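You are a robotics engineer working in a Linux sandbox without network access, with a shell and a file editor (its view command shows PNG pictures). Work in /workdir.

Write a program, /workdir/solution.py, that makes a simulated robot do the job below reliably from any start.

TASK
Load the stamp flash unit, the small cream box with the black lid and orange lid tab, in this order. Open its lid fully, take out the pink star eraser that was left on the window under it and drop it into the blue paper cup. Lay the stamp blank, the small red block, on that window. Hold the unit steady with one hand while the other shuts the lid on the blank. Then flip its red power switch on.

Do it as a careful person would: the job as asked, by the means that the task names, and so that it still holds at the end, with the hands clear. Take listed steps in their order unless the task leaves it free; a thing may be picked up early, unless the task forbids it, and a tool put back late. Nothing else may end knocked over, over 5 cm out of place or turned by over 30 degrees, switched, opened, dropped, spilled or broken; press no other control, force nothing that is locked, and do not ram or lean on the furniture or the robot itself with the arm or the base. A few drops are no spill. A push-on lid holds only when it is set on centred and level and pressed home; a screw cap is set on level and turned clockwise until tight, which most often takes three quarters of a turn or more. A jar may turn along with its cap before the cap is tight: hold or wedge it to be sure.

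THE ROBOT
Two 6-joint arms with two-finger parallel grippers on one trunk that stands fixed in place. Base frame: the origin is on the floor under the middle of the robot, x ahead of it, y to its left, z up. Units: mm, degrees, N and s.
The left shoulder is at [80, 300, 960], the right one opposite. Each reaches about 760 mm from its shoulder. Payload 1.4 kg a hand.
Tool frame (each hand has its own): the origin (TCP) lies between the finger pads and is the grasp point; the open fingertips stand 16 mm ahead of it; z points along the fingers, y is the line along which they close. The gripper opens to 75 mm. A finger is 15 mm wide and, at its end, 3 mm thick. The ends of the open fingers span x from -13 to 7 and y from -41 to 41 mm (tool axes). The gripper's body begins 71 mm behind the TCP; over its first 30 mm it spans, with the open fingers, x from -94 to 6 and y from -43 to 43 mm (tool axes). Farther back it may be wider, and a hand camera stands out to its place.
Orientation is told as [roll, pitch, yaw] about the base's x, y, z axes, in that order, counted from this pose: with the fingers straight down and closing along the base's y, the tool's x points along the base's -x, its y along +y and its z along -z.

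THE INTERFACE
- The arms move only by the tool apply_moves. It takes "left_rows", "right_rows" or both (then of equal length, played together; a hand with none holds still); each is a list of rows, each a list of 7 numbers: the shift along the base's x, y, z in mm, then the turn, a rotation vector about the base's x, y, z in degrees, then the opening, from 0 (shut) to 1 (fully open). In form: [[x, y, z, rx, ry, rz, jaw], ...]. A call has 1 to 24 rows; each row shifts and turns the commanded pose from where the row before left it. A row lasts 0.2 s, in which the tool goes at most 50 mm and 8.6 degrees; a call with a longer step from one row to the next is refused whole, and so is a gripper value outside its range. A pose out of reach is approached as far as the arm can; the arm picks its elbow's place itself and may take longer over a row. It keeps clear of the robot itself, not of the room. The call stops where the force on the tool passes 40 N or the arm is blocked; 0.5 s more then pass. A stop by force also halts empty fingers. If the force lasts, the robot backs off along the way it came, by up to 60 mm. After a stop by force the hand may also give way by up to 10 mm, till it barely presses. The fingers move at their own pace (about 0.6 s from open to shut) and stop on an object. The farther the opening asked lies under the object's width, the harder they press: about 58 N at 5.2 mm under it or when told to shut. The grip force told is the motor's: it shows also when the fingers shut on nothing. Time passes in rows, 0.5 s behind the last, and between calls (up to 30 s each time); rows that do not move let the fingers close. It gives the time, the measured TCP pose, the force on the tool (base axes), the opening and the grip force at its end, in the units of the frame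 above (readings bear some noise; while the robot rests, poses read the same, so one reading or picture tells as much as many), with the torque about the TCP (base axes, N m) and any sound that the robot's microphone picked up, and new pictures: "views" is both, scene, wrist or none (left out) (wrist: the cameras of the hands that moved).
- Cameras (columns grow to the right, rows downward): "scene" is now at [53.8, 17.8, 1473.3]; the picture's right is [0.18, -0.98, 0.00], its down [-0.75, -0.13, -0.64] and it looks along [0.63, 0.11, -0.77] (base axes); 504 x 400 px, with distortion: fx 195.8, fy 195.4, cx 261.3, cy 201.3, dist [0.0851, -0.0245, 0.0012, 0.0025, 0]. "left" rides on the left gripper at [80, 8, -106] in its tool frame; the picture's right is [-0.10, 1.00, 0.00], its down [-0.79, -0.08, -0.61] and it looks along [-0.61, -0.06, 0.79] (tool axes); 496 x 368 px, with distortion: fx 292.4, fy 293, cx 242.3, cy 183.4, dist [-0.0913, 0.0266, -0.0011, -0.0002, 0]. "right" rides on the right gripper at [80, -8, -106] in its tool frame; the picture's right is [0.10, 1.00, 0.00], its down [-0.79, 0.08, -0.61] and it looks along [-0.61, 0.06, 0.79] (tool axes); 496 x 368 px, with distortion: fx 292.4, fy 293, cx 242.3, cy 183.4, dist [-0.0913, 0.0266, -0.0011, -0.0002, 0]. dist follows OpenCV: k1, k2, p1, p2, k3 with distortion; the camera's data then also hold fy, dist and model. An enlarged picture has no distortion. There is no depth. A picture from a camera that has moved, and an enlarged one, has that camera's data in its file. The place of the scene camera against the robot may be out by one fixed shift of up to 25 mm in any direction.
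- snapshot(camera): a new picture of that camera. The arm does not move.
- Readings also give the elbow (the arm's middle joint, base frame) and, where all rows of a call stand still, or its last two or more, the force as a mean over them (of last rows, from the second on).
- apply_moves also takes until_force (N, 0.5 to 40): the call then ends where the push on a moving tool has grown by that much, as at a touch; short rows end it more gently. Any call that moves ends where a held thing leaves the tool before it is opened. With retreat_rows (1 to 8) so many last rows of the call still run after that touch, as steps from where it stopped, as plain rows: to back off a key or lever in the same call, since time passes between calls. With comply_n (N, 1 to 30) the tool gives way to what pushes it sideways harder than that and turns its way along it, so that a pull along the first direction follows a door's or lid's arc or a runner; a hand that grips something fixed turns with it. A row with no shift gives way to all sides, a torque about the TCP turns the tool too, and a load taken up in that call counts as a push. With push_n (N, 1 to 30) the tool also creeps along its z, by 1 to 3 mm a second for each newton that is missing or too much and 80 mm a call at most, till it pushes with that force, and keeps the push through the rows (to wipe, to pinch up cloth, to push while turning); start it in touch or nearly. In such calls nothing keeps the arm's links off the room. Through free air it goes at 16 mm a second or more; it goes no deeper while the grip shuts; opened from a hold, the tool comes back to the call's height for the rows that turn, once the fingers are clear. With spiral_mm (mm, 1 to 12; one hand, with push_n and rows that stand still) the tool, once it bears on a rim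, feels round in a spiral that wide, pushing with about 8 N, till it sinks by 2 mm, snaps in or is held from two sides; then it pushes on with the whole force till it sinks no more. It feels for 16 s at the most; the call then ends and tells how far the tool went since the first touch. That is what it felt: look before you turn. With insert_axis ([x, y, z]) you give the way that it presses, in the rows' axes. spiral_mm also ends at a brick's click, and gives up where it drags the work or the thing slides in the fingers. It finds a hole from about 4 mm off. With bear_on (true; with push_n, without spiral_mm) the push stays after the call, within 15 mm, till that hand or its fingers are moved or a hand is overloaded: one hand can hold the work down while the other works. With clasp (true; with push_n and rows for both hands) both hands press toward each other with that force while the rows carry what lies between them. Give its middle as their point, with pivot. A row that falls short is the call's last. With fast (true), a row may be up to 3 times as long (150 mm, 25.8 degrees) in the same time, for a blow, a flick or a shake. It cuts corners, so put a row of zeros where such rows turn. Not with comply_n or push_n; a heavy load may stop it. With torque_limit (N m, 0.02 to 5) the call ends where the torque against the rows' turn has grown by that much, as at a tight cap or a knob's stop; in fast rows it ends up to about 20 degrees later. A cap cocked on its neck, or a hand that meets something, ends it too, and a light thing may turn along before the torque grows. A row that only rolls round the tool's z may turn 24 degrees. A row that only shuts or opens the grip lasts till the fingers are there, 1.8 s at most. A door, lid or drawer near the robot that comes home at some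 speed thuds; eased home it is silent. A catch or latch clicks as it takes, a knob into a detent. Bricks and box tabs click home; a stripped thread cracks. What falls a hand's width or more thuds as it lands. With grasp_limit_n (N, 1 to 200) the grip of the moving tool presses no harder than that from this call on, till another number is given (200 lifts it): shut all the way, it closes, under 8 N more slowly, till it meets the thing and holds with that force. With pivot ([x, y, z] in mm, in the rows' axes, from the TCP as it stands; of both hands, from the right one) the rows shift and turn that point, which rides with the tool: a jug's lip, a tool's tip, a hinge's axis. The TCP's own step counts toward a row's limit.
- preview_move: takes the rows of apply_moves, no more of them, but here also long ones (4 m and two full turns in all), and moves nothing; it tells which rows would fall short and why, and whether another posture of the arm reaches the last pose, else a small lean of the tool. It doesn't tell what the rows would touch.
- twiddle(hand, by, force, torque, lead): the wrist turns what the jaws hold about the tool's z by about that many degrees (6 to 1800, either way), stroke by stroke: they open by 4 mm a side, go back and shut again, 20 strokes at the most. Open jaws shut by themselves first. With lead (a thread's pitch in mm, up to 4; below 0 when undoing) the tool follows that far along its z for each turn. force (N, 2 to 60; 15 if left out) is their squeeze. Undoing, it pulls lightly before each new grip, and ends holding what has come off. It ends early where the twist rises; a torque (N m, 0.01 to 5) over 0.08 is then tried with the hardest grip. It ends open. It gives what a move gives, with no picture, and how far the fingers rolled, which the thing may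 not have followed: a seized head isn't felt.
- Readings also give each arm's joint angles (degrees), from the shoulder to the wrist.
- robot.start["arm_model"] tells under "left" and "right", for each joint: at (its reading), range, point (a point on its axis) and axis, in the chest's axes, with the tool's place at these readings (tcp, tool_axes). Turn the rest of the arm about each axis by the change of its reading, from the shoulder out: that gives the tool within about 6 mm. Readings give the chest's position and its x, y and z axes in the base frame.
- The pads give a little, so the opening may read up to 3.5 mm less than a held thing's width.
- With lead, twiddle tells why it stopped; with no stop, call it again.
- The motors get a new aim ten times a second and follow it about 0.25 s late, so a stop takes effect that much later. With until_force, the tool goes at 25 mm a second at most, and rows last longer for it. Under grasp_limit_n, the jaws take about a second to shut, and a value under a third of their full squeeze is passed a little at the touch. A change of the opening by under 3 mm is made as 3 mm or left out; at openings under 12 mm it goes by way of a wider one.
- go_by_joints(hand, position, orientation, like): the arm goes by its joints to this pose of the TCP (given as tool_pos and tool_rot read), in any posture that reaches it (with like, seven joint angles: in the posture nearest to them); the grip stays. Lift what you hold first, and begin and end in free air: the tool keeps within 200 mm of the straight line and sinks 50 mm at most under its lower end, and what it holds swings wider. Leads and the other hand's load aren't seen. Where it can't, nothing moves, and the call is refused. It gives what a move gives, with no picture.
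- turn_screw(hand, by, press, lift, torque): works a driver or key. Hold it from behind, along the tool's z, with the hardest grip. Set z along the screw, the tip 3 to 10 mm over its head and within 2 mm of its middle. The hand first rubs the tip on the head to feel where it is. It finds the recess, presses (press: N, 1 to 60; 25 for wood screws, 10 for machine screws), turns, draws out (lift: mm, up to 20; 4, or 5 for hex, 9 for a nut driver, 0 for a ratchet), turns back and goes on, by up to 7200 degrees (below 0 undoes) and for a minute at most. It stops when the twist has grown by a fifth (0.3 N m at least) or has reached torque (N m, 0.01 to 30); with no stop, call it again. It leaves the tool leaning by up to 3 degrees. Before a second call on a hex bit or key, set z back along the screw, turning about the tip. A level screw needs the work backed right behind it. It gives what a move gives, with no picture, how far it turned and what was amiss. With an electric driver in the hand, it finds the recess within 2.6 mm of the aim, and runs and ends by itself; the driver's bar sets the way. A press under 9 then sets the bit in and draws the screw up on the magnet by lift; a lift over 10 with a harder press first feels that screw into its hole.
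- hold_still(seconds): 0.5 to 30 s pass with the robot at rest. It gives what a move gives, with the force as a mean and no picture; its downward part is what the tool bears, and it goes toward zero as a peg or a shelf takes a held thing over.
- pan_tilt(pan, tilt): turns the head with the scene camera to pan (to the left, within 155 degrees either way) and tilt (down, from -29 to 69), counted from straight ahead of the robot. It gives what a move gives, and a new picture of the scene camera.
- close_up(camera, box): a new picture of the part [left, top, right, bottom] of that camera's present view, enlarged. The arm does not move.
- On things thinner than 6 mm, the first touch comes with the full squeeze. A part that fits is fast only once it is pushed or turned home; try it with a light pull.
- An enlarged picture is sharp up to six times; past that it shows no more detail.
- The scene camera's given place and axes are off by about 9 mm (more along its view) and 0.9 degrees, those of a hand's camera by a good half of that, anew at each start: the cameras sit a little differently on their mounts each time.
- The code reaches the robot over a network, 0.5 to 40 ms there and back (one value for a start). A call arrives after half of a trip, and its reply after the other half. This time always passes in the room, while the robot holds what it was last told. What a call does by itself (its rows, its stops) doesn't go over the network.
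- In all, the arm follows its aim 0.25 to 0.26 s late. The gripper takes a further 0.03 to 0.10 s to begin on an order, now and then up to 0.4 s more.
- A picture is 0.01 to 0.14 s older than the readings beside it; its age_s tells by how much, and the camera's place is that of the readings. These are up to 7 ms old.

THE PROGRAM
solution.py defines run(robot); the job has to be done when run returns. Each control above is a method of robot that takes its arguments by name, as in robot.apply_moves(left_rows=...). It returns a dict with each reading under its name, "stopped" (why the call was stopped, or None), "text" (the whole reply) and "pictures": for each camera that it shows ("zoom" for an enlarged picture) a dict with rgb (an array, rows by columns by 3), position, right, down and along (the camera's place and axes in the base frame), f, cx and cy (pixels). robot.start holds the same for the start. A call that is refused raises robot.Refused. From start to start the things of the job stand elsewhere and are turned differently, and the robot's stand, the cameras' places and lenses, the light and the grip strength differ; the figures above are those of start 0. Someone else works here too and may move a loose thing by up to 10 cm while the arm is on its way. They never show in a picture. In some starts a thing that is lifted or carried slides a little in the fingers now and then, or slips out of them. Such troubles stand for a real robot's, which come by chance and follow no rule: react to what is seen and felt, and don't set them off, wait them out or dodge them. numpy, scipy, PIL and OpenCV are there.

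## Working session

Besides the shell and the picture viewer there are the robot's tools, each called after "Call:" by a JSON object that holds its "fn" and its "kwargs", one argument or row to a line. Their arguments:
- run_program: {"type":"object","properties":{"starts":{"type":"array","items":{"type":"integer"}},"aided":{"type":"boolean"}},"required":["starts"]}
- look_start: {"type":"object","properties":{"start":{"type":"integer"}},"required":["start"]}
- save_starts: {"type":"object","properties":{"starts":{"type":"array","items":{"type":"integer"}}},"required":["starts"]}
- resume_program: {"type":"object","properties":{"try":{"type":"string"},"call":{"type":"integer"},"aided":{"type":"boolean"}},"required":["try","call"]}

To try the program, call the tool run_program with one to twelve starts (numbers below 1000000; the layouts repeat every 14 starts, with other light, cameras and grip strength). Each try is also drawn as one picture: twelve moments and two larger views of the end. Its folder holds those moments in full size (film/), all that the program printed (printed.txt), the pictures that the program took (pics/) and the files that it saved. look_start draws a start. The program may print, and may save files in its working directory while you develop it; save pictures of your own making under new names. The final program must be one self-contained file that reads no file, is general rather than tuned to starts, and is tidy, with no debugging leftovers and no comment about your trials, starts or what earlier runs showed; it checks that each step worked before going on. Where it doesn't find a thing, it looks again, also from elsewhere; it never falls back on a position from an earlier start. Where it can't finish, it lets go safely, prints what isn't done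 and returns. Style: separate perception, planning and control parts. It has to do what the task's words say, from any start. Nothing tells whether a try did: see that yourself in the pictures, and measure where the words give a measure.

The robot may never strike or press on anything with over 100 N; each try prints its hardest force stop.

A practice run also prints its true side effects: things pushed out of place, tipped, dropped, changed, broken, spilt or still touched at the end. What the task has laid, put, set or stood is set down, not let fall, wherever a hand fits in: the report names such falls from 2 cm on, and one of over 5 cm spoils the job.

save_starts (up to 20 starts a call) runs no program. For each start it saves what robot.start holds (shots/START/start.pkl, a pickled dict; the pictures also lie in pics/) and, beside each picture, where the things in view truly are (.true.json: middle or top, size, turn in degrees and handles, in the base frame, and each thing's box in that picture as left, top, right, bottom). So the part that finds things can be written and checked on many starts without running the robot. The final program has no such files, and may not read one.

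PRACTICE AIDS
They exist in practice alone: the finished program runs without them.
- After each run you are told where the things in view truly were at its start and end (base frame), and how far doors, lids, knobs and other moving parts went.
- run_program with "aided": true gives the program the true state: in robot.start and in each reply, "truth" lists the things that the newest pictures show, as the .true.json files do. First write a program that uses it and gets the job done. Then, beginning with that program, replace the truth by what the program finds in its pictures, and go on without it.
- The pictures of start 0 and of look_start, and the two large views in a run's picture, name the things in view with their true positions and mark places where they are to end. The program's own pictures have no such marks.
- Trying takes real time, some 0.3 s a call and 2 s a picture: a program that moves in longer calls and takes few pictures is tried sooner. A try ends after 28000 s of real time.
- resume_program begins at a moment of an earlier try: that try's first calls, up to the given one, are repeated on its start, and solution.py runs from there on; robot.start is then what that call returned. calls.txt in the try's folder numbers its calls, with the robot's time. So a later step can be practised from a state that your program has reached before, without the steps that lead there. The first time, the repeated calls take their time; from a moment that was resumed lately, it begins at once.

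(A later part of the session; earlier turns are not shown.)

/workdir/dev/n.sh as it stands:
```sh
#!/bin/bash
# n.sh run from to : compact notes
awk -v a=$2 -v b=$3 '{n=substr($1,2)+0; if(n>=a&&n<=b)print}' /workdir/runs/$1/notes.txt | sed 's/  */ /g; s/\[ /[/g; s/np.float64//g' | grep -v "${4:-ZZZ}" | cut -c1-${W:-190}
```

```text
truly, parts that move: flash unit lid turns from 0 (shut) to 100 (open) degrees: -0 at the start, -0 to 100 on the way, 0.2 at the end; stamp flash unit power switch turns from 0 (shut) to 48 (open) degrees: -0 at the start, -0 to 48 on the way, 48 at the end; mini notebook drawer slides from 0 (shut) to 315 (open) mm: 0 at the start, 0 to 0 on the way, 0 at the end; heat bench ribbon spool drawer slides from 0 (shut) to 315 (open) mm: 0 at the start, 0 to 0 on the way, 0 at the end; stamp flash unit flash button slides from 0 (shut) to 3 (open) mm: -0 at the start, -0 to -0 on the way, -0 at the end; presser foot slides from 0 (shut) to 30 (open) mm: 30 at the start, 30 to 30 on the way, 30 at the end; bar tack machine power switch turns from 0 (shut) to 48 (open) degrees: -0 at the start, -0 to -0 on the way, -0 at the end; laminator power switch turns from 0 (shut) to 48 (open) degrees: -0 at the start, -0 to -0 on the way, -0 at the end
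Done: the eraser is in the cup, the blank lies under the shut lid, and the unit is on.

start 106: the program ran to its end; ended at 315 s after 188 calls; force stops 0; side effects: none; picture: runs/023_start106/film.png
truly, at the start (base frame, mm): flash unit lid middle [733.0, 63.0, 991.0], turned to -0.0 degrees (shut 0.0, open 100.0); treat cup middle [587.0, -159.0, 915.0], turned -90.0 degrees; stamp blank middle [540.0, 217.0, 891.0], turned -143.0 degrees; stamp flash unit middle [720.0, 50.0, 931.0], turned -45.0 degrees; stamp flash unit power switch middle [597.0, 26.0, 916.0], turned to -0.0 degrees (shut 0.0, open 48.0); bunting flag middle [575.0, -320.0, 880.0], its own corners [[510.0, -265.0, 880.0], [510.0, -375.0, 880.0], [640.0, -375.0, 880.0], [640.0, -265.0, 880.0]], 100% lying open; sign pouch middle [574.0, 494.0, 882.0], turned -93.0 degrees; sign pouch middle [570.0, 500.0, 881.0], turned -91.0 degrees; heat bench ribbon spool drawer middle [681.0, -248.0, 759.0], slid to 0.0 (shut 0.0, open 315.0); mini notebook drawer middle [681.0, 418.0, 759.0], slid to 0.0 (shut 0.0, open 315.0); bar tack machine power switch middle [687.0, -470.0, 984.0], turned to -0.0 degrees (shut 0.0, open 48.0); presser foot middle [760.0, -226.0, 995.0], slid to 30.0 (shut 0.0, open 30.0); stamp flash unit flash button middle [724.0, -45.0, 964.0], slid to -0.0 (shut 0.0, open 3.0)
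truly, at the end (base frame, mm): flash unit lid middle [733.0, 63.0, 992.0], turned to 0.2 degrees (shut 0.0, open 100.0); treat cup middle [587.0, -159.0, 915.0], turned -90.0 degrees; stamp flash unit middle [720.0, 50.0, 931.0], turned -45.0 degrees; stamp flash unit power switch middle [597.0, 26.0, 928.0], turned to 47.5 degrees (shut 0.0, open 48.0); bunting flag middle [575.0, -320.0, 880.0], its own corners [[510.0, -265.0, 880.0], [510.0, -375.0, 880.0], [640.0, -375.0, 880.0], [640.0, -265.0, 880.0]], 100% lying open; sign pouch middle [574.0, 494.0, 882.0], turned -93.0 degrees; sign pouch middle [570.0, 500.0, 881.0], turned -91.0 degrees; bar tack machine power switch middle [687.0, -470.0, 984.0], turned to -0.0 degrees (shut 0.0, open 48.0); bar tack machine sew button middle [682.0, -390.0, 934.0], slid to -0.0 (shut 0.0, open 3.0); laminator power switch middle [680.0, 525.0, 934.0], turned to -0.0 degrees (shut 0.0, open 48.0); thread reel middle [750.0, -390.0, 1154.0], turned -90.0 degrees; tacker handwheel middle [750.0, -523.0, 1085.0], turned to 0.0 degrees (shut 0.0, open 360.0); tacker needle bar middle [750.0, -255.0, 1026.0], slid to -0.0 (shut 0.0, open 40.0)
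truly, parts that move: flash unit lid turns from 0 (shut) to 100 (open) degrees: -0 at the start, -0 to 100 on the way, 0.2 at the end; stamp flash unit power switch turns from 0 (shut) to 48 (open) degrees: -0 at the start, -0 to 47.5 on the way, 47.5 at the end; heat bench ribbon spool drawer slides from 0 (shut) to 315 (open) mm: 0 at the start, 0 to 0 on the way, 0 at the end; mini notebook drawer slides from 0 (shut) to 315 (open) mm: 0 at the start, 0 to 0 on the way, 0 at the end; bar tack machine power switch turns from 0 (shut) to 48 (open) degrees: -0 at the start, -0 to -0 on the way, -0 at the end; presser foot slides from 0 (shut) to 30 (open) mm: 30 at the start, 30 to 30 on the way, 30 at the end; stamp flash unit flash button slides from 0 (shut) to 3 (open) mm: -0 at the start, -0 to -0 on the way, -0 at the end; laminator power switch turns from 0 (shut) to 48 (open) degrees: -0 at the start, -0 to -0 on the way, -0 at the end
Done: the eraser is in the cup, the blank lies under the shut lid, and the unit is on.

start 107: the program ran to its end; ended at 305 s after 185 calls; force stops 0; side effects: none; picture: runs/023_start107/film.png
truly, at the start (base frame, mm): flash unit lid middle [633.0, 63.0, 991.0], turned to -0.0 degrees (shut 0.0, open 100.0); treat cup middle [502.0, -200.0, 915.0], turned 37.0 degrees; stamp blank middle [435.0, 272.0, 891.0], turned 107.0 degrees; stamp flash unit middle [620.0, 50.0, 931.0], turned -45.0 degrees; stamp flash unit power switch middle [497.0, 26.0, 916.0], turned to -0.0 degrees (shut 0.0, open 48.0); bunting flag middle [475.0, -320.0, 880.0], its own corners [[410.0, -265.0, 880.0], [410.0, -375.0, 880.0], [540.0, -375.0, 880.0], [540.0, -265.0, 880.0]], 100% lying open; sign pouch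 middle [474.0, 494.0, 882.0], turned -93.0 degrees; sign pouch middle [470.0, 500.0, 881.0], turned -91.0 degrees; bar tack machine sew button middle [582.0, -390.0, 934.0], slid to -0.0 (shut 0.0, open 3.0); heat bench ribbon spool drawer middle [581.0, -248.0, 759.0], slid to 0.0 (shut 0.0, open 315.0); mini notebook drawer middle [581.0, 418.0, 759.0], slid to 0.0 (shut 0.0, open 315.0); bar tack machine power switch middle [587.0, -470.0, 984.0], turned to -0.0 degrees (shut 0.0, open 48.0); laminator power switch middle [580.0, 525.0, 934.0], turned to -0.0 degrees (shut 0.0, open 48.0); presser foot middle [660.0, -226.0, 995.0], slid to 30.0 (shut 0.0, open 30.0); stamp flash unit flash button middle [624.0, -45.0, 964.0], slid to -0.0 (shut 0.0, open 3.0); thread reel middle [650.0, -390.0, 1154.0], turned -90.0 degrees
truly, at the end (base frame, mm): flash unit lid middle [633.0, 63.0, 992.0], turned to 0.3 degrees (shut 0.0, open 100.0); treat cup middle [502.0, -200.0, 915.0], turned 36.0 degrees; stamp flash unit middle [620.0, 50.0, 931.0], turned -45.0 degrees; stamp flash unit power switch middle [498.0, 26.0, 928.0], turned to 48.0 degrees (shut 0.0, open 48.0); bunting flag middle [475.0, -320.0, 880.0], its own corners [[410.0, -265.0, 880.0], [410.0, -375.0, 880.0], [540.0, -375.0, 880.0], [540.0, -265.0, 880.0]], 100% lying open; sign pouch middle [474.0, 494.0, 882.0], turned -93.0 degrees; sign pouch middle [470.0, 500.0, 881.0], turned -91.0 degrees; bar tack machine power switch middle [587.0, -470.0, 984.0], turned to -0.0 degrees (shut 0.0, open 48.0); bar tack machine sew button middle [582.0, -390.0, 934.0], slid to -0.0 (shut 0.0, open 3.0); laminator power switch middle [580.0, 525.0, 934.0], turned to -0.0 degrees (shut 0.0, open 48.0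); thread reel middle [650.0, -390.0, 1154.0], turned -90.0 degrees; tacker handwheel middle [650.0, -523.0, 1085.0], turned to 0.0 degrees (shut 0.0, open 360.0); tacker needle bar middle [650.0, -255.0, 1026.0], slid to -0.0 (shut 0.0, open 40.0); presser foot middle [660.0, -226.0, 995.0], slid to 30.0 (shut 0.0, open 30.0); laminator middle [710.0, 490.0, 960.0], turned -90.0 degrees; mini notebook drawer middle [581.0, 418.0, 759.0], slid to 0.0 (shut 0.0, open 315.0)
truly, parts that move: flash unit lid turns from 0 (shut) to 100 (open) degrees: -0 at the start, -0 to 100 on the way, 0.3 at the end; stamp flash unit power switch turns from 0 (shut) to 48 (open) degrees: -0 at the start, -0 to 48 on the way, 48 at the end; bar tack machine sew button slides from 0 (shut) to 3 (open) mm: -0 at the start, -0 to -0 on the way, -0 at the end; heat bench ribbon spool drawer slides from 0 (shut) to 315 (open) mm: 0 at the start, 0 to 0 on the way, 0 at the end; mini notebook drawer slides from 0 (shut) to 315 (open) mm: 0 at the start, 0 to 0 on the way, 0 at the end; bar tack machine power switch turns from 0 (shut) to 48 (open) degrees: -0 at the start, -0 to -0 on the way, -0 at the end; laminator power switch turns from 0 (shut) to 48 (open) degrees: -0 at the start, -0 to -0 on the way, -0 at the end; presser foot slides from 0 (shut) to 30 (open) mm: 30 at the start, 30 to 30 on the way, 30 at the end
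Done: the eraser is in the cup, the blank lies under the shut lid, and the unit is on.

start 108: the program ran to its end; ended at 316 s after 192 calls; force stops 0; side effects: none; picture: runs/023_start108/film.png
truly, at the start (base frame, mm): flash unit lid middle [633.0, -37.0, 991.0], turned to -0.0 degrees (shut 0.0, open 100.0); treat cup middle [468.0, -240.0, 915.0], turned 0.0 degrees; stamp blank middle [444.0, 141.0, 891.0], turned 136.0 degrees; stamp flash unit middle [620.0, -50.0, 931.0], turned -45.0 degrees; stamp flash unit power switch middle [497.0, -74.0, 916.0], turned to -0.0 degrees (shut 0.0, open 48.0); sign pouch middle [470.0, 400.0, 881.0], turned -91.0 degrees; sign pouch middle [474.0, 394.0, 882.0], turned -93.0 degrees; bunting flag middle [475.0, -420.0, 880.0], its own corners [[410.0, -365.0, 880.0], [410.0, -475.0, 880.0], [540.0, -475.0, 880.0], [540.0, -365.0, 880.0]], 100% lying open; mini notebook drawer middle [581.0, 318.0, 759.0], slid to 0.0 (shut 0.0, open 315.0); heat bench ribbon spool drawer middle [581.0, -348.0, 759.0], slid to 0.0 (shut 0.0, open 315.0); bar tack machine sew button middle [582.0, -490.0, 934.0], slid to -0.0 (shut 0.0, open 3.0); stamp flash unit flash button middle [624.0, -145.0, 964.0], slid to -0.0 (shut 0.0, open 3.0); presser foot middle [660.0, -326.0, 995.0], slid to 30.0 (shut 0.0, open 30.0); bar tack machine power switch middle [587.0, -570.0, 984.0], turned to -0.0 degrees (shut 0.0, open 48.0); laminator middle [710.0, 390.0, 960.0], turned -90.0 degrees
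truly, at the end (base frame, mm): flash unit lid middle [633.0, -37.0, 992.0], turned to 0.2 degrees (shut 0.0, open 100.0); treat cup middle [468.0, -240.0, 915.0], turned 0.0 degrees; stamp flash unit middle [620.0, -50.0, 931.0], turned -45.0 degrees; stamp flash unit power switch middle [498.0, -74.0, 928.0], turned to 48.0 degrees (shut 0.0, open 48.0); sign pouch middle [470.0, 400.0, 881.0], turned -91.0 degrees; sign pouch middle [474.0, 394.0, 882.0], turned -93.0 degrees; bunting flag middle [475.0, -420.0, 880.0], its own corners [[410.0, -365.0, 880.0], [410.0, -475.0, 880.0], [540.0, -475.0, 880.0], [540.0, -365.0, 880.0]], 100% lying open; laminator power switch middle [580.0, 425.0, 934.0], turned to -0.0 degrees (shut 0.0, open 48.0); bar tack machine sew button middle [582.0, -490.0, 934.0], slid to -0.0 (shut 0.0, open 3.0); tacker needle bar middle [650.0, -355.0, 1026.0], slid to -0.0 (shut 0.0, open 40.0); bar tack machine power switch middle [587.0, -570.0, 984.0], turned to -0.0 degrees (shut 0.0, open 48.0); thread reel middle [650.0, -490.0, 1154.0], turned -90.0 degrees; presser foot middle [660.0, -326.0, 995.0], slid to 30.0 (shut 0.0, open 30.0); tacker handwheel middle [650.0, -623.0, 1085.0], turned to 0.0 degrees (shut 0.0, open 360.0); stamp flash unit flash button middle [624.0, -145.0, 964.0], slid to -0.0 (shut 0.0, open 3.0); laminator middle [710.0, 390.0, 960.0], turned -90.0 degrees
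truly, parts that move: flash unit lid turns from 0 (shut) to 100 (open) degrees: -0 at the start, -0 to 100 on the way, 0.2 at the end; stamp flash unit power switch turns from 0 (shut) to 48 (open) degrees: -0 at the start, -0 to 48 on the way, 48 at the end; mini notebook drawer slides from 0 (shut) to 315 (open) mm: 0 at the start, 0 to 0 on the way, 0 at the end; heat bench ribbon spool drawer slides from 0 (shut) to 315 (open) mm: 0 at the start, 0 to 0 on the way, 0 at the end; bar tack machine sew button slides from 0 (shut) to 3 (open) mm: -0 at the start, -0 to -0 on the way, -0 at the end; stamp flash unit flash button slides from 0 (shut) to 3 (open) mm: -0 at the start, -0 to -0 on the way, -0 at the end; presser foot slides from 0 (shut) to 30 (open) mm: 30 at the start, 30 to 30 on the way, 30 at the end; bar tack machine power switch turns from 0 (shut) to 48 (open) degrees: -0 at the start, -0 to -0 on the way, -0 at the end
Done: the eraser is in the cup, the blank lies under the shut lid, and the unit is on.

start 109: the program ran to its end; ended at 336 s after 202 calls; force stops 0; side effects: none; picture: runs/023_start109/film.png
truly, at the start (base frame, mm): flash unit lid middle [683.0, -37.0, 991.0], turned to -0.0 degrees (shut 0.0, open 100.0); treat cup middle [542.0, -242.0, 915.0], turned 2.0 degrees; stamp blank middle [579.0, 131.0, 891.0], turned -49.0 degrees; stamp flash unit middle [670.0, -50.0, 931.0], turned -45.0 degrees; stamp flash unit power switch middle [547.0, -74.0, 916.0], turned to -0.0 degrees (shut 0.0, open 48.0); sign pouch middle [524.0, 394.0, 882.0], turned -93.0 degrees; sign pouch middle [520.0, 400.0, 881.0], turned -91.0 degrees; bunting flag middle [525.0, -420.0, 880.0], its own corners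 [[460.0, -365.0, 880.0], [460.0, -475.0, 880.0], [590.0, -475.0, 880.0], [590.0, -365.0, 880.0]], 100% lying open; mini notebook drawer middle [631.0, 318.0, 759.0], slid to 0.0 (shut 0.0, open 315.0); heat bench ribbon spool drawer middle [631.0, -348.0, 759.0], slid to 0.0 (shut 0.0, open 315.0); stamp flash unit flash button middle [674.0, -145.0, 964.0], slid to -0.0 (shut 0.0, open 3.0); presser foot middle [710.0, -326.0, 995.0], slid to 30.0 (shut 0.0, open 30.0); bar tack machine power switch middle [637.0, -570.0, 984.0], turned to -0.0 degrees (shut 0.0, open 48.0); laminator middle [760.0, 390.0, 960.0], turned -90.0 degrees; thread reel middle [700.0, -490.0, 1154.0], turned -90.0 degrees
truly, at the end (base frame, mm): flash unit lid middle [683.0, -37.0, 992.0], turned to 0.2 degrees (shut 0.0, open 100.0); treat cup middle [542.0, -242.0, 915.0], turned 2.0 degrees; stamp flash unit middle [670.0, -50.0, 931.0], turned -45.0 degrees; stamp flash unit power switch middle [548.0, -73.0, 928.0], turned to 48.0 degrees (shut 0.0, open 48.0); sign pouch middle [520.0, 400.0, 881.0], turned -91.0 degrees; sign pouch middle [524.0, 394.0, 882.0], turned -93.0 degrees; bunting flag middle [525.0, -420.0, 880.0], its own corners [[460.0, -365.0, 880.0], [460.0, -475.0, 880.0], [590.0, -475.0, 880.0], [590.0, -365.0, 880.0]], 100% lying open; laminator power switch middle [630.0, 425.0, 934.0], turned to -0.0 degrees (shut 0.0, open 48.0); bar tack machine sew button middle [632.0, -490.0, 934.0], slid to -0.0 (shut 0.0, open 3.0); bar tack machine power switch middle [637.0, -570.0, 984.0], turned to -0.0 degrees (shut 0.0, open 48.0); thread reel middle [700.0, -490.0, 1154.0], turned -90.0 degrees; presser foot middle [710.0, -326.0, 995.0], slid to 30.0 (shut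 0.0, open 30.0); tacker handwheel middle [700.0, -623.0, 1085.0], turned to 0.0 degrees (shut 0.0, open 360.0); laminator middle [760.0, 390.0, 960.0], turned -90.0 degrees; mini notebook drawer middle [631.0, 318.0, 759.0], slid to 0.0 (shut 0.0, open 315.0); heat bench ribbon spool drawer middle [631.0, -348.0, 759.0], slid to 0.0 (shut 0.0, open 315.0)
truly, parts that move: flash unit lid turns from 0 (shut) to 100 (open) degrees: -0 at the start, -0 to 100 on the way, 0.2 at the end; stamp flash unit power switch turns from 0 (shut) to 48 (open) degrees: -0 at the start, -0 to 48 on the way, 48 at the end; mini notebook drawer slides from 0 (shut) to 315 (open) mm: 0 at the start, 0 to 0 on the way, 0 at the end; heat bench ribbon spool drawer slides from 0 (shut) to 315 (open) mm: 0 at the start, 0 to 0 on the way, 0 at the end; stamp flash unit flash button slides from 0 (shut) to 3 (open) mm: -0 at the start, -0 to -0 on the way, -0 at the end; presser foot slides from 0 (shut) to 30 (open) mm: 30 at the start, 30 to 30 on the way, 30 at the end; bar tack machine power switch turns from 0 (shut) to 48 (open) degrees: -0 at the start, -0 to -0 on the way, -0 at the end; laminator power switch turns from 0 (shut) to 48 (open) degrees: -0 at the start, -0 to -0 on the way, -0 at the end
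lay_blank: the blank is no longer where it was
Done: the eraser is in the cup, the blank lies under the shut lid, and the unit is on.

start 110: the program ran to its end; ended at 103 s after 55 calls; force stops 0; side effects: none; picture: runs/023_start110/film.png
truly, at the start (base frame, mm): flash unit lid middle [683.0, -87.0, 991.0], turned to -0.0 degrees (shut 0.0, open 100.0); treat cup middle [475.0, -279.0, 915.0], turned -2.0 degrees; stamp blank middle [573.0, 177.0, 891.0], turned -47.0 degrees; stamp flash unit middle [670.0, -100.0, 931.0], turned -45.0 degrees; stamp flash unit power switch middle [547.0, -124.0, 916.0], turned to -0.0 degrees (shut 0.0, open 48.0); sign pouch middle [520.0, 350.0, 881.0], turned -91.0 degrees; sign pouch middle [524.0, 344.0, 882.0], turned -93.0 degrees; mini notebook drawer middle [631.0, 268.0, 759.0], slid to 0.0 (shut 0.0, open 315.0); bunting flag middle [525.0, -470.0, 880.0], its own corners [[460.0, -415.0, 880.0], [460.0, -525.0, 880.0], [590.0, -525.0, 880.0], [590.0, -415.0, 880.0]], 100% lying open; heat bench ribbon spool drawer middle [631.0, -398.0, 759.0], slid to 0.0 (shut 0.0, open 315.0); laminator middle [760.0, 340.0, 960.0], turned -90.0 degrees; stamp flash unit flash button middle [674.0, -195.0, 964.0], slid to -0.0 (shut 0.0, open 3.0); bar tack machine sew button middle [632.0, -540.0, 934.0], slid to -0.0 (shut 0.0, open 3.0); presser foot middle [710.0, -376.0, 995.0], slid to 30.0 (shut 0.0, open 30.0)
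truly, at the end (base frame, mm): flash unit lid middle [683.0, -87.0, 991.0], turned to -0.0 degrees (shut 0.0, open 100.0); star eraser middle [670.0, -98.0, 967.0], turned -90.0 degrees; treat cup middle [475.0, -279.0, 915.0], turned -2.0 degrees; stamp blank middle [573.0, 177.0, 891.0], turned -47.0 degrees; flash window top [672.0, -98.0, 960.0], turned -45.0 degrees; stamp flash unit middle [670.0, -100.0, 931.0], turned -45.0 degrees; stamp flash unit power switch middle [547.0, -124.0, 916.0], turned to -0.0 degrees (shut 0.0, open 48.0); sign pouch middle [520.0, 350.0, 881.0], turned -91.0 degrees; sign pouch middle [524.0, 344.0, 882.0], turned -93.0 degrees; bunting flag middle [525.0, -470.0, 880.0], its own corners [[460.0, -415.0, 880.0], [460.0, -525.0, 880.0], [590.0, -525.0, 880.0], [590.0, -415.0, 880.0]], 100% lying open; laminator power switch middle [630.0, 375.0, 934.0], turned to -0.0 degrees (shut 0.0, open 48.0); bar tack machine sew button middle [632.0, -540.0, 934.0], slid to -0.0 (shut 0.0, open 3.0); tacker needle bar middle [700.0, -405.0, 1026.0], slid to -0.0 (shut 0.0, open 40.0); presser foot middle [710.0, -376.0, 995.0], slid to 30.0 (shut 0.0, open 30.0); bar tack machine power switch middle [637.0, -620.0, 984.0], turned to -0.0 degrees (shut 0.0, open 48.0); thread reel middle [700.0, -540.0, 1154.0], turned -90.0 degrees
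truly, parts that move: flash unit lid turns from 0 (shut) to 100 (open) degrees: -0 at the start, -0 to -0 on the way, -0 at the end; stamp flash unit power switch turns from 0 (shut) to 48 (open) degrees: -0 at the start, -0 to -0 on the way, -0 at the end; mini notebook drawer slides from 0 (shut) to 315 (open) mm: 0 at the start, 0 to 0 on the way, 0 at the end; heat bench ribbon spool drawer slides from 0 (shut) to 315 (open) mm: 0 at the start, 0 to 0 on the way, 0 at the end; stamp flash unit flash button slides from 0 (shut) to 3 (open) mm: -0 at the start, -0 to -0 on the way, -0 at the end; bar tack machine sew button slides from 0 (shut) to 3 (open) mm: -0 at the start, -0 to -0 on the way, -0 at the end; presser foot slides from 0 (shut) to 30 (open) mm: 30 at the start, 30 to 30 on the way, 30 at the end; laminator power switch turns from 0 (shut) to 48 (open) degrees: -0 at the start, -0 to -0 on the way, -0 at the end
open_lid: the lid is no longer where it was
open_lid: the lid is no longer where it was
open_lid: the lid is no longer where it was
open_lid: the lid is no longer where it was
open_lid: the lid is no longer where it was
Giving up (the lid is no longer where it was). Not done: open the lid; drop the eraser into the cup; lay the blank on the window; shut the lid; switch the unit on

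start 111: the program ran to its end; ended at 303 s after 183 calls; force stops 0; side effects: none; picture: runs/023_start111/film.png
truly, at the start (base frame, mm): flash unit lid middle [633.0, 63.0, 991.0], turned to -0.0 degrees (shut 0.0, open 100.0); treat cup middle [510.0, -179.0, 915.0], turned 40.0 degrees; stamp blank middle [492.0, 313.0, 891.0], turned 101.0 degrees; stamp flash unit middle [620.0, 50.0, 931.0], turned -45.0 degrees; stamp flash unit power switch middle [497.0, 26.0, 916.0], turned to -0.0 degrees (shut 0.0, open 48.0); bunting flag middle [475.0, -320.0, 880.0], its own corners [[410.0, -265.0, 880.0], [410.0, -375.0, 880.0], [540.0, -375.0, 880.0], [540.0, -265.0, 880.0]], 100% lying open; sign pouch middle [474.0, 494.0, 882.0], turned -93.0 degrees; sign pouch middle [470.0, 500.0, 881.0], turned -91.0 degrees; bar tack machine sew button middle [582.0, -390.0, 934.0], slid to -0.0 (shut 0.0, open 3.0); heat bench ribbon spool drawer middle [581.0, -248.0, 759.0], slid to 0.0 (shut 0.0, open 315.0); mini notebook drawer middle [581.0, 418.0, 759.0], slid to 0.0 (shut 0.0, open 315.0); bar tack machine power switch middle [587.0, -470.0, 984.0], turned to -0.0 degrees (shut 0.0, open 48.0); laminator power switch middle [580.0, 525.0, 934.0], turned to -0.0 degrees (shut 0.0, open 48.0); presser foot middle [660.0, -226.0, 995.0], slid to 30.0 (shut 0.0, open 30.0); stamp flash unit flash button middle [624.0, -45.0, 964.0], slid to -0.0 (shut 0.0, open 3.0); thread reel middle [650.0, -390.0, 1154.0], turned -90.0 degrees
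truly, at the end (base frame, mm): flash unit lid middle [633.0, 63.0, 992.0], turned to 0.3 degrees (shut 0.0, open 100.0); treat cup middle [510.0, -179.0, 915.0], turned 40.0 degrees; stamp flash unit middle [620.0, 50.0, 931.0], turned -45.0 degrees; stamp flash unit power switch middle [497.0, 26.0, 928.0], turned to 47.5 degrees (shut 0.0, open 48.0); bunting flag middle [475.0, -320.0, 880.0], its own corners [[410.0, -265.0, 880.0], [410.0, -375.0, 880.0], [540.0, -375.0, 880.0], [540.0, -265.0, 880.0]], 100% lying open; sign pouch middle [474.0, 494.0, 882.0], turned -93.0 degrees; sign pouch middle [470.0, 500.0, 881.0], turned -91.0 degrees; bar tack machine power switch middle [587.0, -470.0, 984.0], turned to -0.0 degrees (shut 0.0, open 48.0); bar tack machine sew button middle [582.0, -390.0, 934.0], slid to -0.0 (shut 0.0, open 3.0); laminator power switch middle [580.0, 525.0, 934.0], turned to -0.0 degrees (shut 0.0, open 48.0); thread reel middle [650.0, -390.0, 1154.0], turned -90.0 degrees; tacker handwheel middle [650.0, -523.0, 1085.0], turned to 0.0 degrees (shut 0.0, open 360.0); tacker needle bar middle [650.0, -255.0, 1026.0], slid to -0.0 (shut 0.0, open 40.0); presser foot middle [660.0, -226.0, 995.0], slid to 30.0 (shut 0.0, open 30.0); laminator middle [710.0, 490.0, 960.0], turned -90.0 degrees; mini notebook drawer middle [581.0, 418.0, 759.0], slid to 0.0 (shut 0.0, open 315.0)
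truly, parts that move: flash unit lid turns from 0 (shut) to 100 (open) degrees: -0 at the start, -0 to 100 on the way, 0.3 at the end; stamp flash unit power switch turns from 0 (shut) to 48 (open) degrees: -0 at the start, -0 to 47.5 on the way, 47.5 at the end; bar tack machine sew button slides from 0 (shut) to 3 (open) mm: -0 at the start, -0 to -0 on the way, -0 at the end; heat bench ribbon spool drawer slides from 0 (shut) to 315 (open) mm: 0 at the start, 0 to 0 on the way, 0 at the end; mini notebook drawer slides from 0 (shut) to 315 (open) mm: 0 at the start, 0 to 0 on the way, 0 at the end; bar tack machine power switch turns from 0 (shut) to 48 (open) degrees: -0 at the start, -0 to -0 on the way, -0 at the end; laminator power switch turns from 0 (shut) to 48 (open) degrees: -0 at the start, -0 to -0 on the way, -0 at the end; presser foot slides from 0 (shut) to 30 (open) mm: 30 at the start, 30 to 30 on the way, 30 at the end
Done: the eraser is in the cup, the blank lies under the shut lid, and the unit is on.
```

```bash
cd /workdir; dev/n.sh 023_start101 95 192 "travel\|gap " | cut -c1-170
```

```text
[95] fix left OK [-223.1 57.2 77.8] d [3. -3.7 0.3] [-0.3 -0.2 -0.3] x [0. 2.1 0.6 0.2] share 0.77 bla36/36 bla14/15 bod46/47 lid0/0 tab0/0 win13/44
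[96] settle left [-215.5 72.1 48.9] err [-3.3 -1.7 -1.4] [-0.1 0.7 0.3] n 1
[97] fix left OK [-218.7 70.4 48. ] d [0.1 0. 0.4] [-0. 0. -0.] x [0. -0.1 -0. 0. ] share 0.89 bla36/36 bla15/15 bod21/25 lid0/0 win0/5
[101] settle left [-208. 79.7 26.9] err [-1.2 -0.6 -1.9] [-0.3 0.5 0.3] n 4
[105] == set_down 0 t 158.80
[107] hold [2.1 -0.5 2.6 9.9] share 0.69 bla50/51 bla5/29
[107] fix left OK [-41.4 -5. 156.7] d [-2.2 4.2 -4. ] [0.9 0.1 0.7] x [-0.6 0. 0. 0. ] share 0.84 bod32/54 but19/23 lid65/68 tab0/0 win42/42
[108] settle left [-12.5 0.1 111.9] err [-1.1 -1.3 -0.3] [0.4 0. 0.1] n 1
[115] thing blank True [711.2 38.8 960.9] u [-0.6 4.6 80. ] 68 0
[115] == shut_lid 0 t 176.50
[116] fit_unit True [708.3 35.2 880.9] -45.53 lid 99.64 -24.00 share 0.94 bod121/124 but18/18 dis28/28 lev10/10 lid71/87 pla21/22 tab30/32 win65/65
[118] fix left OK [-151.8 -66.8 173.2] d [-0.1 0.4 2.2] [-0.5 -0.1 0.1] x [0.4 0. 0. 0. ] share 0.80 bod73/103 but21/23 dis35/36 lev5/6 lid49/69 pla9/20 tab0/0 win69/69
[118] == fork_lid 0 t 182.70
[120] fix left OK [-119. 101.4 215.8] d [0.6 -2.4 -3.8] [0.2 0.2 -2.5] x [-1.1 0. 0. 0. ] share 0.97 lid61/61 tab3/5
[122] settle left [-92. 101.9 218.2] err [-0.2 -0.7 -0.4] [-0. -0.1 -0.2] n 2
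[123] settle left [-63. 101.9 218.2] err [0.5 -0.5 1.3] [-0.1 -0.4 -0.3] n 1
[126] fix right OK [-42.9 -179. 161.5] d [8. -23.6 -13.8] [-2.3 3.3 0. ] x [0.7 0. 0. 0. ] share 0.91 bod132/162 but23/23 dis36/36 lev9/12 lid113/122 pla28/29 tab24/24 wi
[128] fix right OK [-50.4 -105.9 116.7] d [-0.9 3.3 -3.3] [0. 0.5 0.1] x [0.7 0. 0. 0. ] share 0.71 bod33/45 but7/15 dis16/16 lid73/84 pla15/15 tab23/23 win11/54
[131] settle right [-51.9 -87.8 95.4] err [0.2 1. 0.7] [-0.2 -0.8 0.1] n 2
[132] bear [0.5 -0.7 5.7] [-0.6 0.8 -4.4]
[134] thing blank True [711.5 38.9 960.9] u [-0.4 4.9 80. ] 68 0
[134] == swing_lid 0 t 210.60
[135] bear [-0.1 0. 6.6] [-0.7 0.9 -4.4]
[136] bear [1.1 -0.6 5.8] [-0.7 0.9 -4.4]
[137] bear [-0.1 -0.8 6.6] [-0.7 0.9 -4.4]
[138] bear [-0.6 -0.3 5.1] [-0.7 0.9 -4.4]
[139] bear [0.3 0. 6.5] [-0.6 1. -4.4]
[140] bear [-1. -0.3 6.8] [-0.7 1.1 -4.4]
[141] bear [0.5 -0.2 6.7] [-0.7 1.1 -4.4]
[142] bear [-0.6 0.4 5.7] [-0.7 1.1 -4.4]
[143] bear [0. 0.5 6.8] [-0.7 1.1 -4.5]
[144] bear [-0.8 -0.1 6.6] [-0.7 1.1 -4.5]
[145] bear [0.6 -0.4 6.4] [-0.7 1.1 -4.4]
[148] ! {'heard': 'thud'}
[150] bear [-0.4 -0.3 6.5] [-0.8 1.3 -4.5]
[151] bear [0.3 -0.6 5.6] [-0.8 1.3 -4.5]
[152] bear [0.2 -0.5 5.7] [-0.8 1.3 -4.6]
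[152] == unfork_lid 0 t 258.00
[155] settle left [-63. -25. 113.2] err [1.4 -0.8 -1.1] [-0.1 0. -0.5] n 1
[162] fit_unit True [708.4 35.1 880.9] -45.59 lid 0.30 -24.00 share 0.89 bod100/102 but18/18 dis28/28 lev10/10 lid66/85 pla21/22 tab26/32 win18/27
[162] == switch_on 0 t 280.70
[163] fit_unit True [708.4 35.1 880.9] -45.59 lid 0.29 -24.00 share 0.89 bod100/102 but18/18 dis28/28 lev10/10 lid66/85 pla21/22 tab26/32 win18/27
[164] lever True -24.02 [(0.83), (0.83), (0.08)]
[166] thing cup True [590.5 -158.7 880.9] u [56. -219.9 0. ] -1 0
[168] fix right OK [-47.6 -159.4 179.9] d [1. -1. 2.3] [-0.2 -0.3 -0.2] x [-0.3 0. 0. 0. ] share 0.80 bod75/86 but23/23 dis16/16 lid82/106 pla10/10 tab24/38 win35/52
[170] fix right OK [-66.7 -148. 72.3] d [1.8 1.3 -0.7] [-1.3 0.3 0.5] x [-0.1 0. 0. 0. ] share 0.74 bod46/80 dis20/20 lev12/12 lid48/50 pla26/26 tab3/12 win20/35
[171] settle right [-69. -128.3 66.6] err [0.6 -0.4 -1.4] [-0.2 -0.3 0.2] n 1
[172] fix right OK [-67.8 -129.5 65.4] d [0.7 -0.8 0.1] [0.2 0.2 0.1] x [0.2 0. 0. 0. ] share 0.64 bod44/80 dis18/20 lev11/12 lid17/19 pla27/27 tab0/13 win15/35
[173] settle right [-69. -102.3 56.1] err [0.2 -0.5 0.7] [-0. -0.4 0.4] n 1
[184] ! {'stopped': 'stopped in row 1 (right hand): the held thing left the tool; the commanded pose is now the measured one', 'heard': 'click', 'stopped in row 1 (right 
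[191] fit_unit True [708.4 35.1 880.9] -45.59 lid 0.30 -24.02 share 0.85 bod99/102 but18/18 dis28/28 lev0/10 lid67/85 pla20/22 tab26/32 win18/27
[192] lever True 24.42 [(0.0), (0.5), (0.67)]
[192] PRINT Done: the eraser is in the cup, the blank lies under the shut lid, and the unit is on.
```

```bash
cd /workdir; dev/n.sh 023_start110 0 30 "travel\|gap " ; echo; dev/n.sh 023_start102 60 100 "travel\|gap "; echo; dev/n.sh 023_start100 100 190 "travel\|gap \|push\|settle\|bear" | cut -c1-150
```

```text
[0] == survey 0 t 0.00
[4] mount left [-8.2 -6.5 7. 0.3 0.1 -0. ] 0.97
[8] mount right [0.9 5.6 0.3 -0. 0.2 -0.1] 0.97
[11] unit (array([667.2, -87.4, 880.4]), (-45.3)) [0. 0. -4.3 -0.3 0.4 0. ] share 0.92 bod166/169 but30/30 dis50/50 lev13/14 lid118/142 pla36/39 tab41/52 win46/46
[13] thing cup True [471.8 -265.2 880.4] u [-11. -263.9 0. ] 4 0
[15] thing blank True [571.7 189.3 880.4] u [-263.9 126.7 0. ] 133 0
[15] == open_lid 0 t 11.90
[16] fit_unit True [667.1 -87.4 880.4] -45.31 lid 0.03 -24.00 share 0.90 bod97/100 but18/18 dis28/28 lev9/10 lid63/85 pla22/23 tab27/32 win27/28
[18] fix left OK [-175.8 -23.2 167.7] d [-15.4 13.6 -7.4] [3.6 0.6 -2. ] x [-0.2 0. 0. 0. ] share 0.81 bod73/75 but6/7 lev11/12 lid85/114 pla0/16 tab17/20 win42/45
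[18] == fork_lid 0 t 19.50
[20] fix left FAIL [-120.7 -26.3 112.1] d [0. 0. 0.] [0. 0. 0.] x [-2.8 0. 0. 0. ] share 0.39 bod31/60 lid19/64 tab0/20 win21/38
[20] PRINT open_lid: the lid is no longer where it was
[20] == open_lid 1 t 25.00
[24] fit_unit True [667.1 -87.4 880.4] -45.31 lid 0.03 -24.00 share 0.90 bod97/100 but18/18 dis28/28 lev9/10 lid64/85 pla22/23 tab27/32 win27/27
[26] fix left OK [-162.4 -38.4 168.1] d [-0.1 0.3 -0.4] [0.1 -0. 0. ] x [-0.1 0. 0. 0. ] share 0.74 bod71/76 but8/8 dis0/13 lev11/12 lid56/90 pla1/19 tab33/38 win43/45
[26] == fork_lid 1 t 37.10
[28] fix left FAIL [-120.3 -25.5 110.7] d [0. 0. 0.] [0. 0. 0.] x [-2.8 0. 0. 0. ] share 0.41 bod37/62 lid19/64 tab0/20 win22/42
[28] PRINT open_lid: the lid is no longer where it was
[28] == open_lid 2 t 42.50

[60] fix left OK [-10.7 -4.3 120.6] d [0.6 -0.3 -0.5] [-0.3 0.3 -0.1] x [0.1 0.7 -0.4 1.5] share 0.72 bod67/76 but20/22 era40/49 lid52/56 tab0/0 win22/77
[64] settle left [0. 3. 99.6] err [0.5 0.6 -2.6] [0.3 0.1 0.6] n 4
[68] == drop_in_cup 0 t 99.40
[70] hold [-2.7 2. 3.4 -1.7] share 0.88 era71/81
[70] fix left OK [60.3 -291.1 110.7] d [-0.6 2.5 -2.4] [0.4 -0.2 0.2] x [0. 0.2 -0.5 -0. ] share 1.00 cup50/50
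[71] settle left [69.9 -294.2 98.5] err [-0.8 0.2 0.3] [0.2 0.4 0. ] n 1
[72] hold [-0.6 0.2 0.7 -0.7] share 0.86 era71/83
[72] fix left OK [69.1 -294. 98.8] d [-0. 0.1 -0. ] [0.1 -0. 0. ] x [0. -0. -0. -0.] share 0.95 cup53/56
[77] == eraser_is_in_cup 0 t 118.20
[79] thing cup True [572.7 -202.9 881.7] u [76.6 -292. 0. ] -4 0
[80] pink False
[80] PRINT bin_eraser: found no way to look from above
[80] == bin_eraser 1 t 118.20
[80] == open_lid 1 t 118.20
[81] fit_unit True [722.3 59.3 881.7] -44.41 lid 99.69 -24.00 share 0.98 bod120/123 but18/18 dis28/28 lev10/10 lid86/87 pla21/22 tab30/32 win72/72
[83] thing eraser False [604. 244. 881.7]
[84] thing eraser False [396. 468. 881.7]
[85] thing eraser False [396. 532. 881.7]
[86] thing eraser False [392. 580. 881.7]
[87] thing eraser False [824. -552. 881.7]
[88] thing eraser False [728. 576. 881.7]
[88] == eraser_is_in_cup 1 t 118.20
[90] thing cup True [572.7 -202.9 881.7] u [76.6 -292. 0. ] -3 0
[91] pink False
[91] PRINT bin_eraser: found no way to look from above
[91] == bin_eraser 2 t 118.20
[91] == open_lid 2 t 118.20
[92] fit_unit True [722.3 59.3 881.7] -44.41 lid 99.68 -24.00 share 0.98 bod120/123 but18/18 dis28/28 lev10/10 lid86/87 pla21/22 tab30/32 win72/72
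[94] thing eraser False [604. 240. 881.7]
[95] thing eraser False [396. 468. 881.7]
[96] thing eraser False [396. 532. 881.7]
[97] thing eraser False [820. -552. 881.7]
[98] thing eraser False [392. 580. 881.7]
[99] thing eraser False [728. 576. 881.7]
[99] == eraser_is_in_cup 2 t 118.20

[102] == set_down 0 t 152.70
[104] hold [1.1 -0.3 5.1 9. ] share 0.92 bla36/38 bla18/21
[104] fix left OK [-27.8 4.6 138.5] d [-2.9 3.7 -6.5] [0.4 0.5 0.6] x [-0.1 0. 0. 0. ] share 0.84 bod35/68 but19/23 lid65/68 tab0/0 win90/90
[114] thing blank True [627.1 -52.9 961.1] u [-5.2 3.7 80. ] 148 0
[114] == shut_lid 0 t 174.80
[115] fit_unit True [628. -59.2 881.1] -45.76 lid 99.56 -24.00 share 0.95 bod119/123 but18/18 dis28/28 lev9/10 lid80/87 pla21/23 tab30/32 win70/72
[117] fix left OK [-157.3 -36.7 181.3] d [1.1 0.5 1.9] [-0.4 -0.1 0.4] x [0.2 0. 0. 0. ] share 0.86 bod131/137 but19/23 dis0/13 lev11/12 lid40/44 pla0
[117] == fork_lid 0 t 181.20
[119] fix left OK [-120.6 100.5 214.3] d [0.7 -2.6 -1.6] [0.6 -0.4 -3.4] x [-0.8 0. 0. 0. ] share 0.97 lid66/66 tab3/5
[125] fix right OK [-56.6 -153.7 171.9] d [4.8 -1.1 -0.6] [-0.2 -0.3 -0.2] x [0.3 0. 0. 0. ] share 0.95 bod121/137 but23/23 dis36/36 lev10/12 lid78/78
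[127] fix right OK [-48.6 -106.1 120.4] d [-0.7 0.1 -3.2] [0.1 0.6 0.3] x [1.2 0. 0. 0. ] share 0.64 bod26/47 but9/17 dis16/16 lid67/84 pla16/16 tab11
[133] thing blank True [619.7 -106. 961.1] u [27.8 -38.7 80. ] 146 0
[133] PRINT shut_lid: the blank is no longer on the window
[133] == shut_lid 1 t 209.10
[144] fit_unit True [628. -59.1 881.1] -45.76 lid 99.55 -24.00 share 0.96 bod119/123 but18/18 dis28/28 lev9/10 lid80/87 pla21/23 tab30/32 win57/57
[146] thing blank True [619.8 -106.2 961.1] u [28. -38.7 80. ] 146 0
[146] == lay_blank 1 t 232.10
[146] == open_lid 1 t 232.10
[147] fit_unit True [628. -59.1 881.1] -45.76 lid 99.55 -24.00 share 0.96 bod119/123 but18/18 dis28/28 lev9/10 lid81/87 pla21/23 tab30/32 win57/57
[149] thing blank True [619.8 -106.2 961.1] u [28. -38.7 80. ] -34 0
[149] grasp right tilt 55.00 w 53.00 rel 55.00 pitch 0 to [0. 5. 80.] az 56.19 23.14
[149] == take 1 t 232.10
[151] fix right OK [-59.6 -154.6 175.8] d [0.7 0.2 2.6] [-0.1 -0.5 -0.1] x [0.1 0. 0. 0. ] share 0.94 bod121/138 but23/23 dis36/36 lev10/12 lid79/83 p
[151] grasp right tilt 55.00 w 53.00 rel 55.00 pitch 0 to [0. 5. 80.] az 56.19 23.14
[155] fix right OK [36. -67.9 157.4] d [0.5 -0. -1.8] [0.1 0.3 0.1] x [-0.3 0.4 -0.3 0.5] share 0.89 bla32/36 bla15/15 bod77/81 but13/13 lid72/95 pla4
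[158] fix right OK [34.2 -54. 126.7] d [2.6 -1.2 0.6] [0. 0. -0.2] x [0.9 0.6 1.3 -0.3] share 0.89 bla30/36 bla15/16 bod78/89 but23/23 dis13/13 lid46/
[163] == set_down 1 t 258.30
[165] hold [-0.9 0. 0. 0.1] share 1.00 bla39/39 bla22/22
[165] fix right OK [-7.4 -10.5 125.2] d [-1.8 0.5 -1.3] [-0.3 -0.1 0.1] x [0. 0. 0. 0.] share 0.90 bod49/66 but18/19 lid32/32 tab0/0 win87/90
[176] thing blank True [635.7 -53.2 961.1] u [1.1 9.6 80. ] 112 0
[178] fix left OK [-165.4 -32.9 178.5] d [-2.1 5. 1.7] [1.2 -0.9 1.9] x [-0.1 0. 0. 0. ] share 0.83 bod126/137 but5/13 dis0/13 lev11/12 lid47/50 pla2/
[178] == fork_lid 1 t 284.60
[180] fix left OK [-118.4 101.2 212.9] d [0.3 -2.9 -2.3] [0.6 -0.2 -3.5] x [-0.7 0. 0. 0. ] share 0.96 lid67/67 tab1/4
[188] fix right OK [-61.9 -152.1 176. ] d [-1.4 0.1 2.6] [0.3 -0.3 -0.2] x [0.3 0. 0. 0. ] share 0.95 bod125/138 but23/23 dis36/36 lev11/12 lid80/83 p
[190] fix right OK [-49.4 -106.7 122. ] d [-1.1 -0.5 -3.3] [-0.1 0.5 0.2] x [0.9 0. 0. 0. ] share 0.63 bod29/46 but9/17 dis16/16 lid75/85 pla15/15 tab
```

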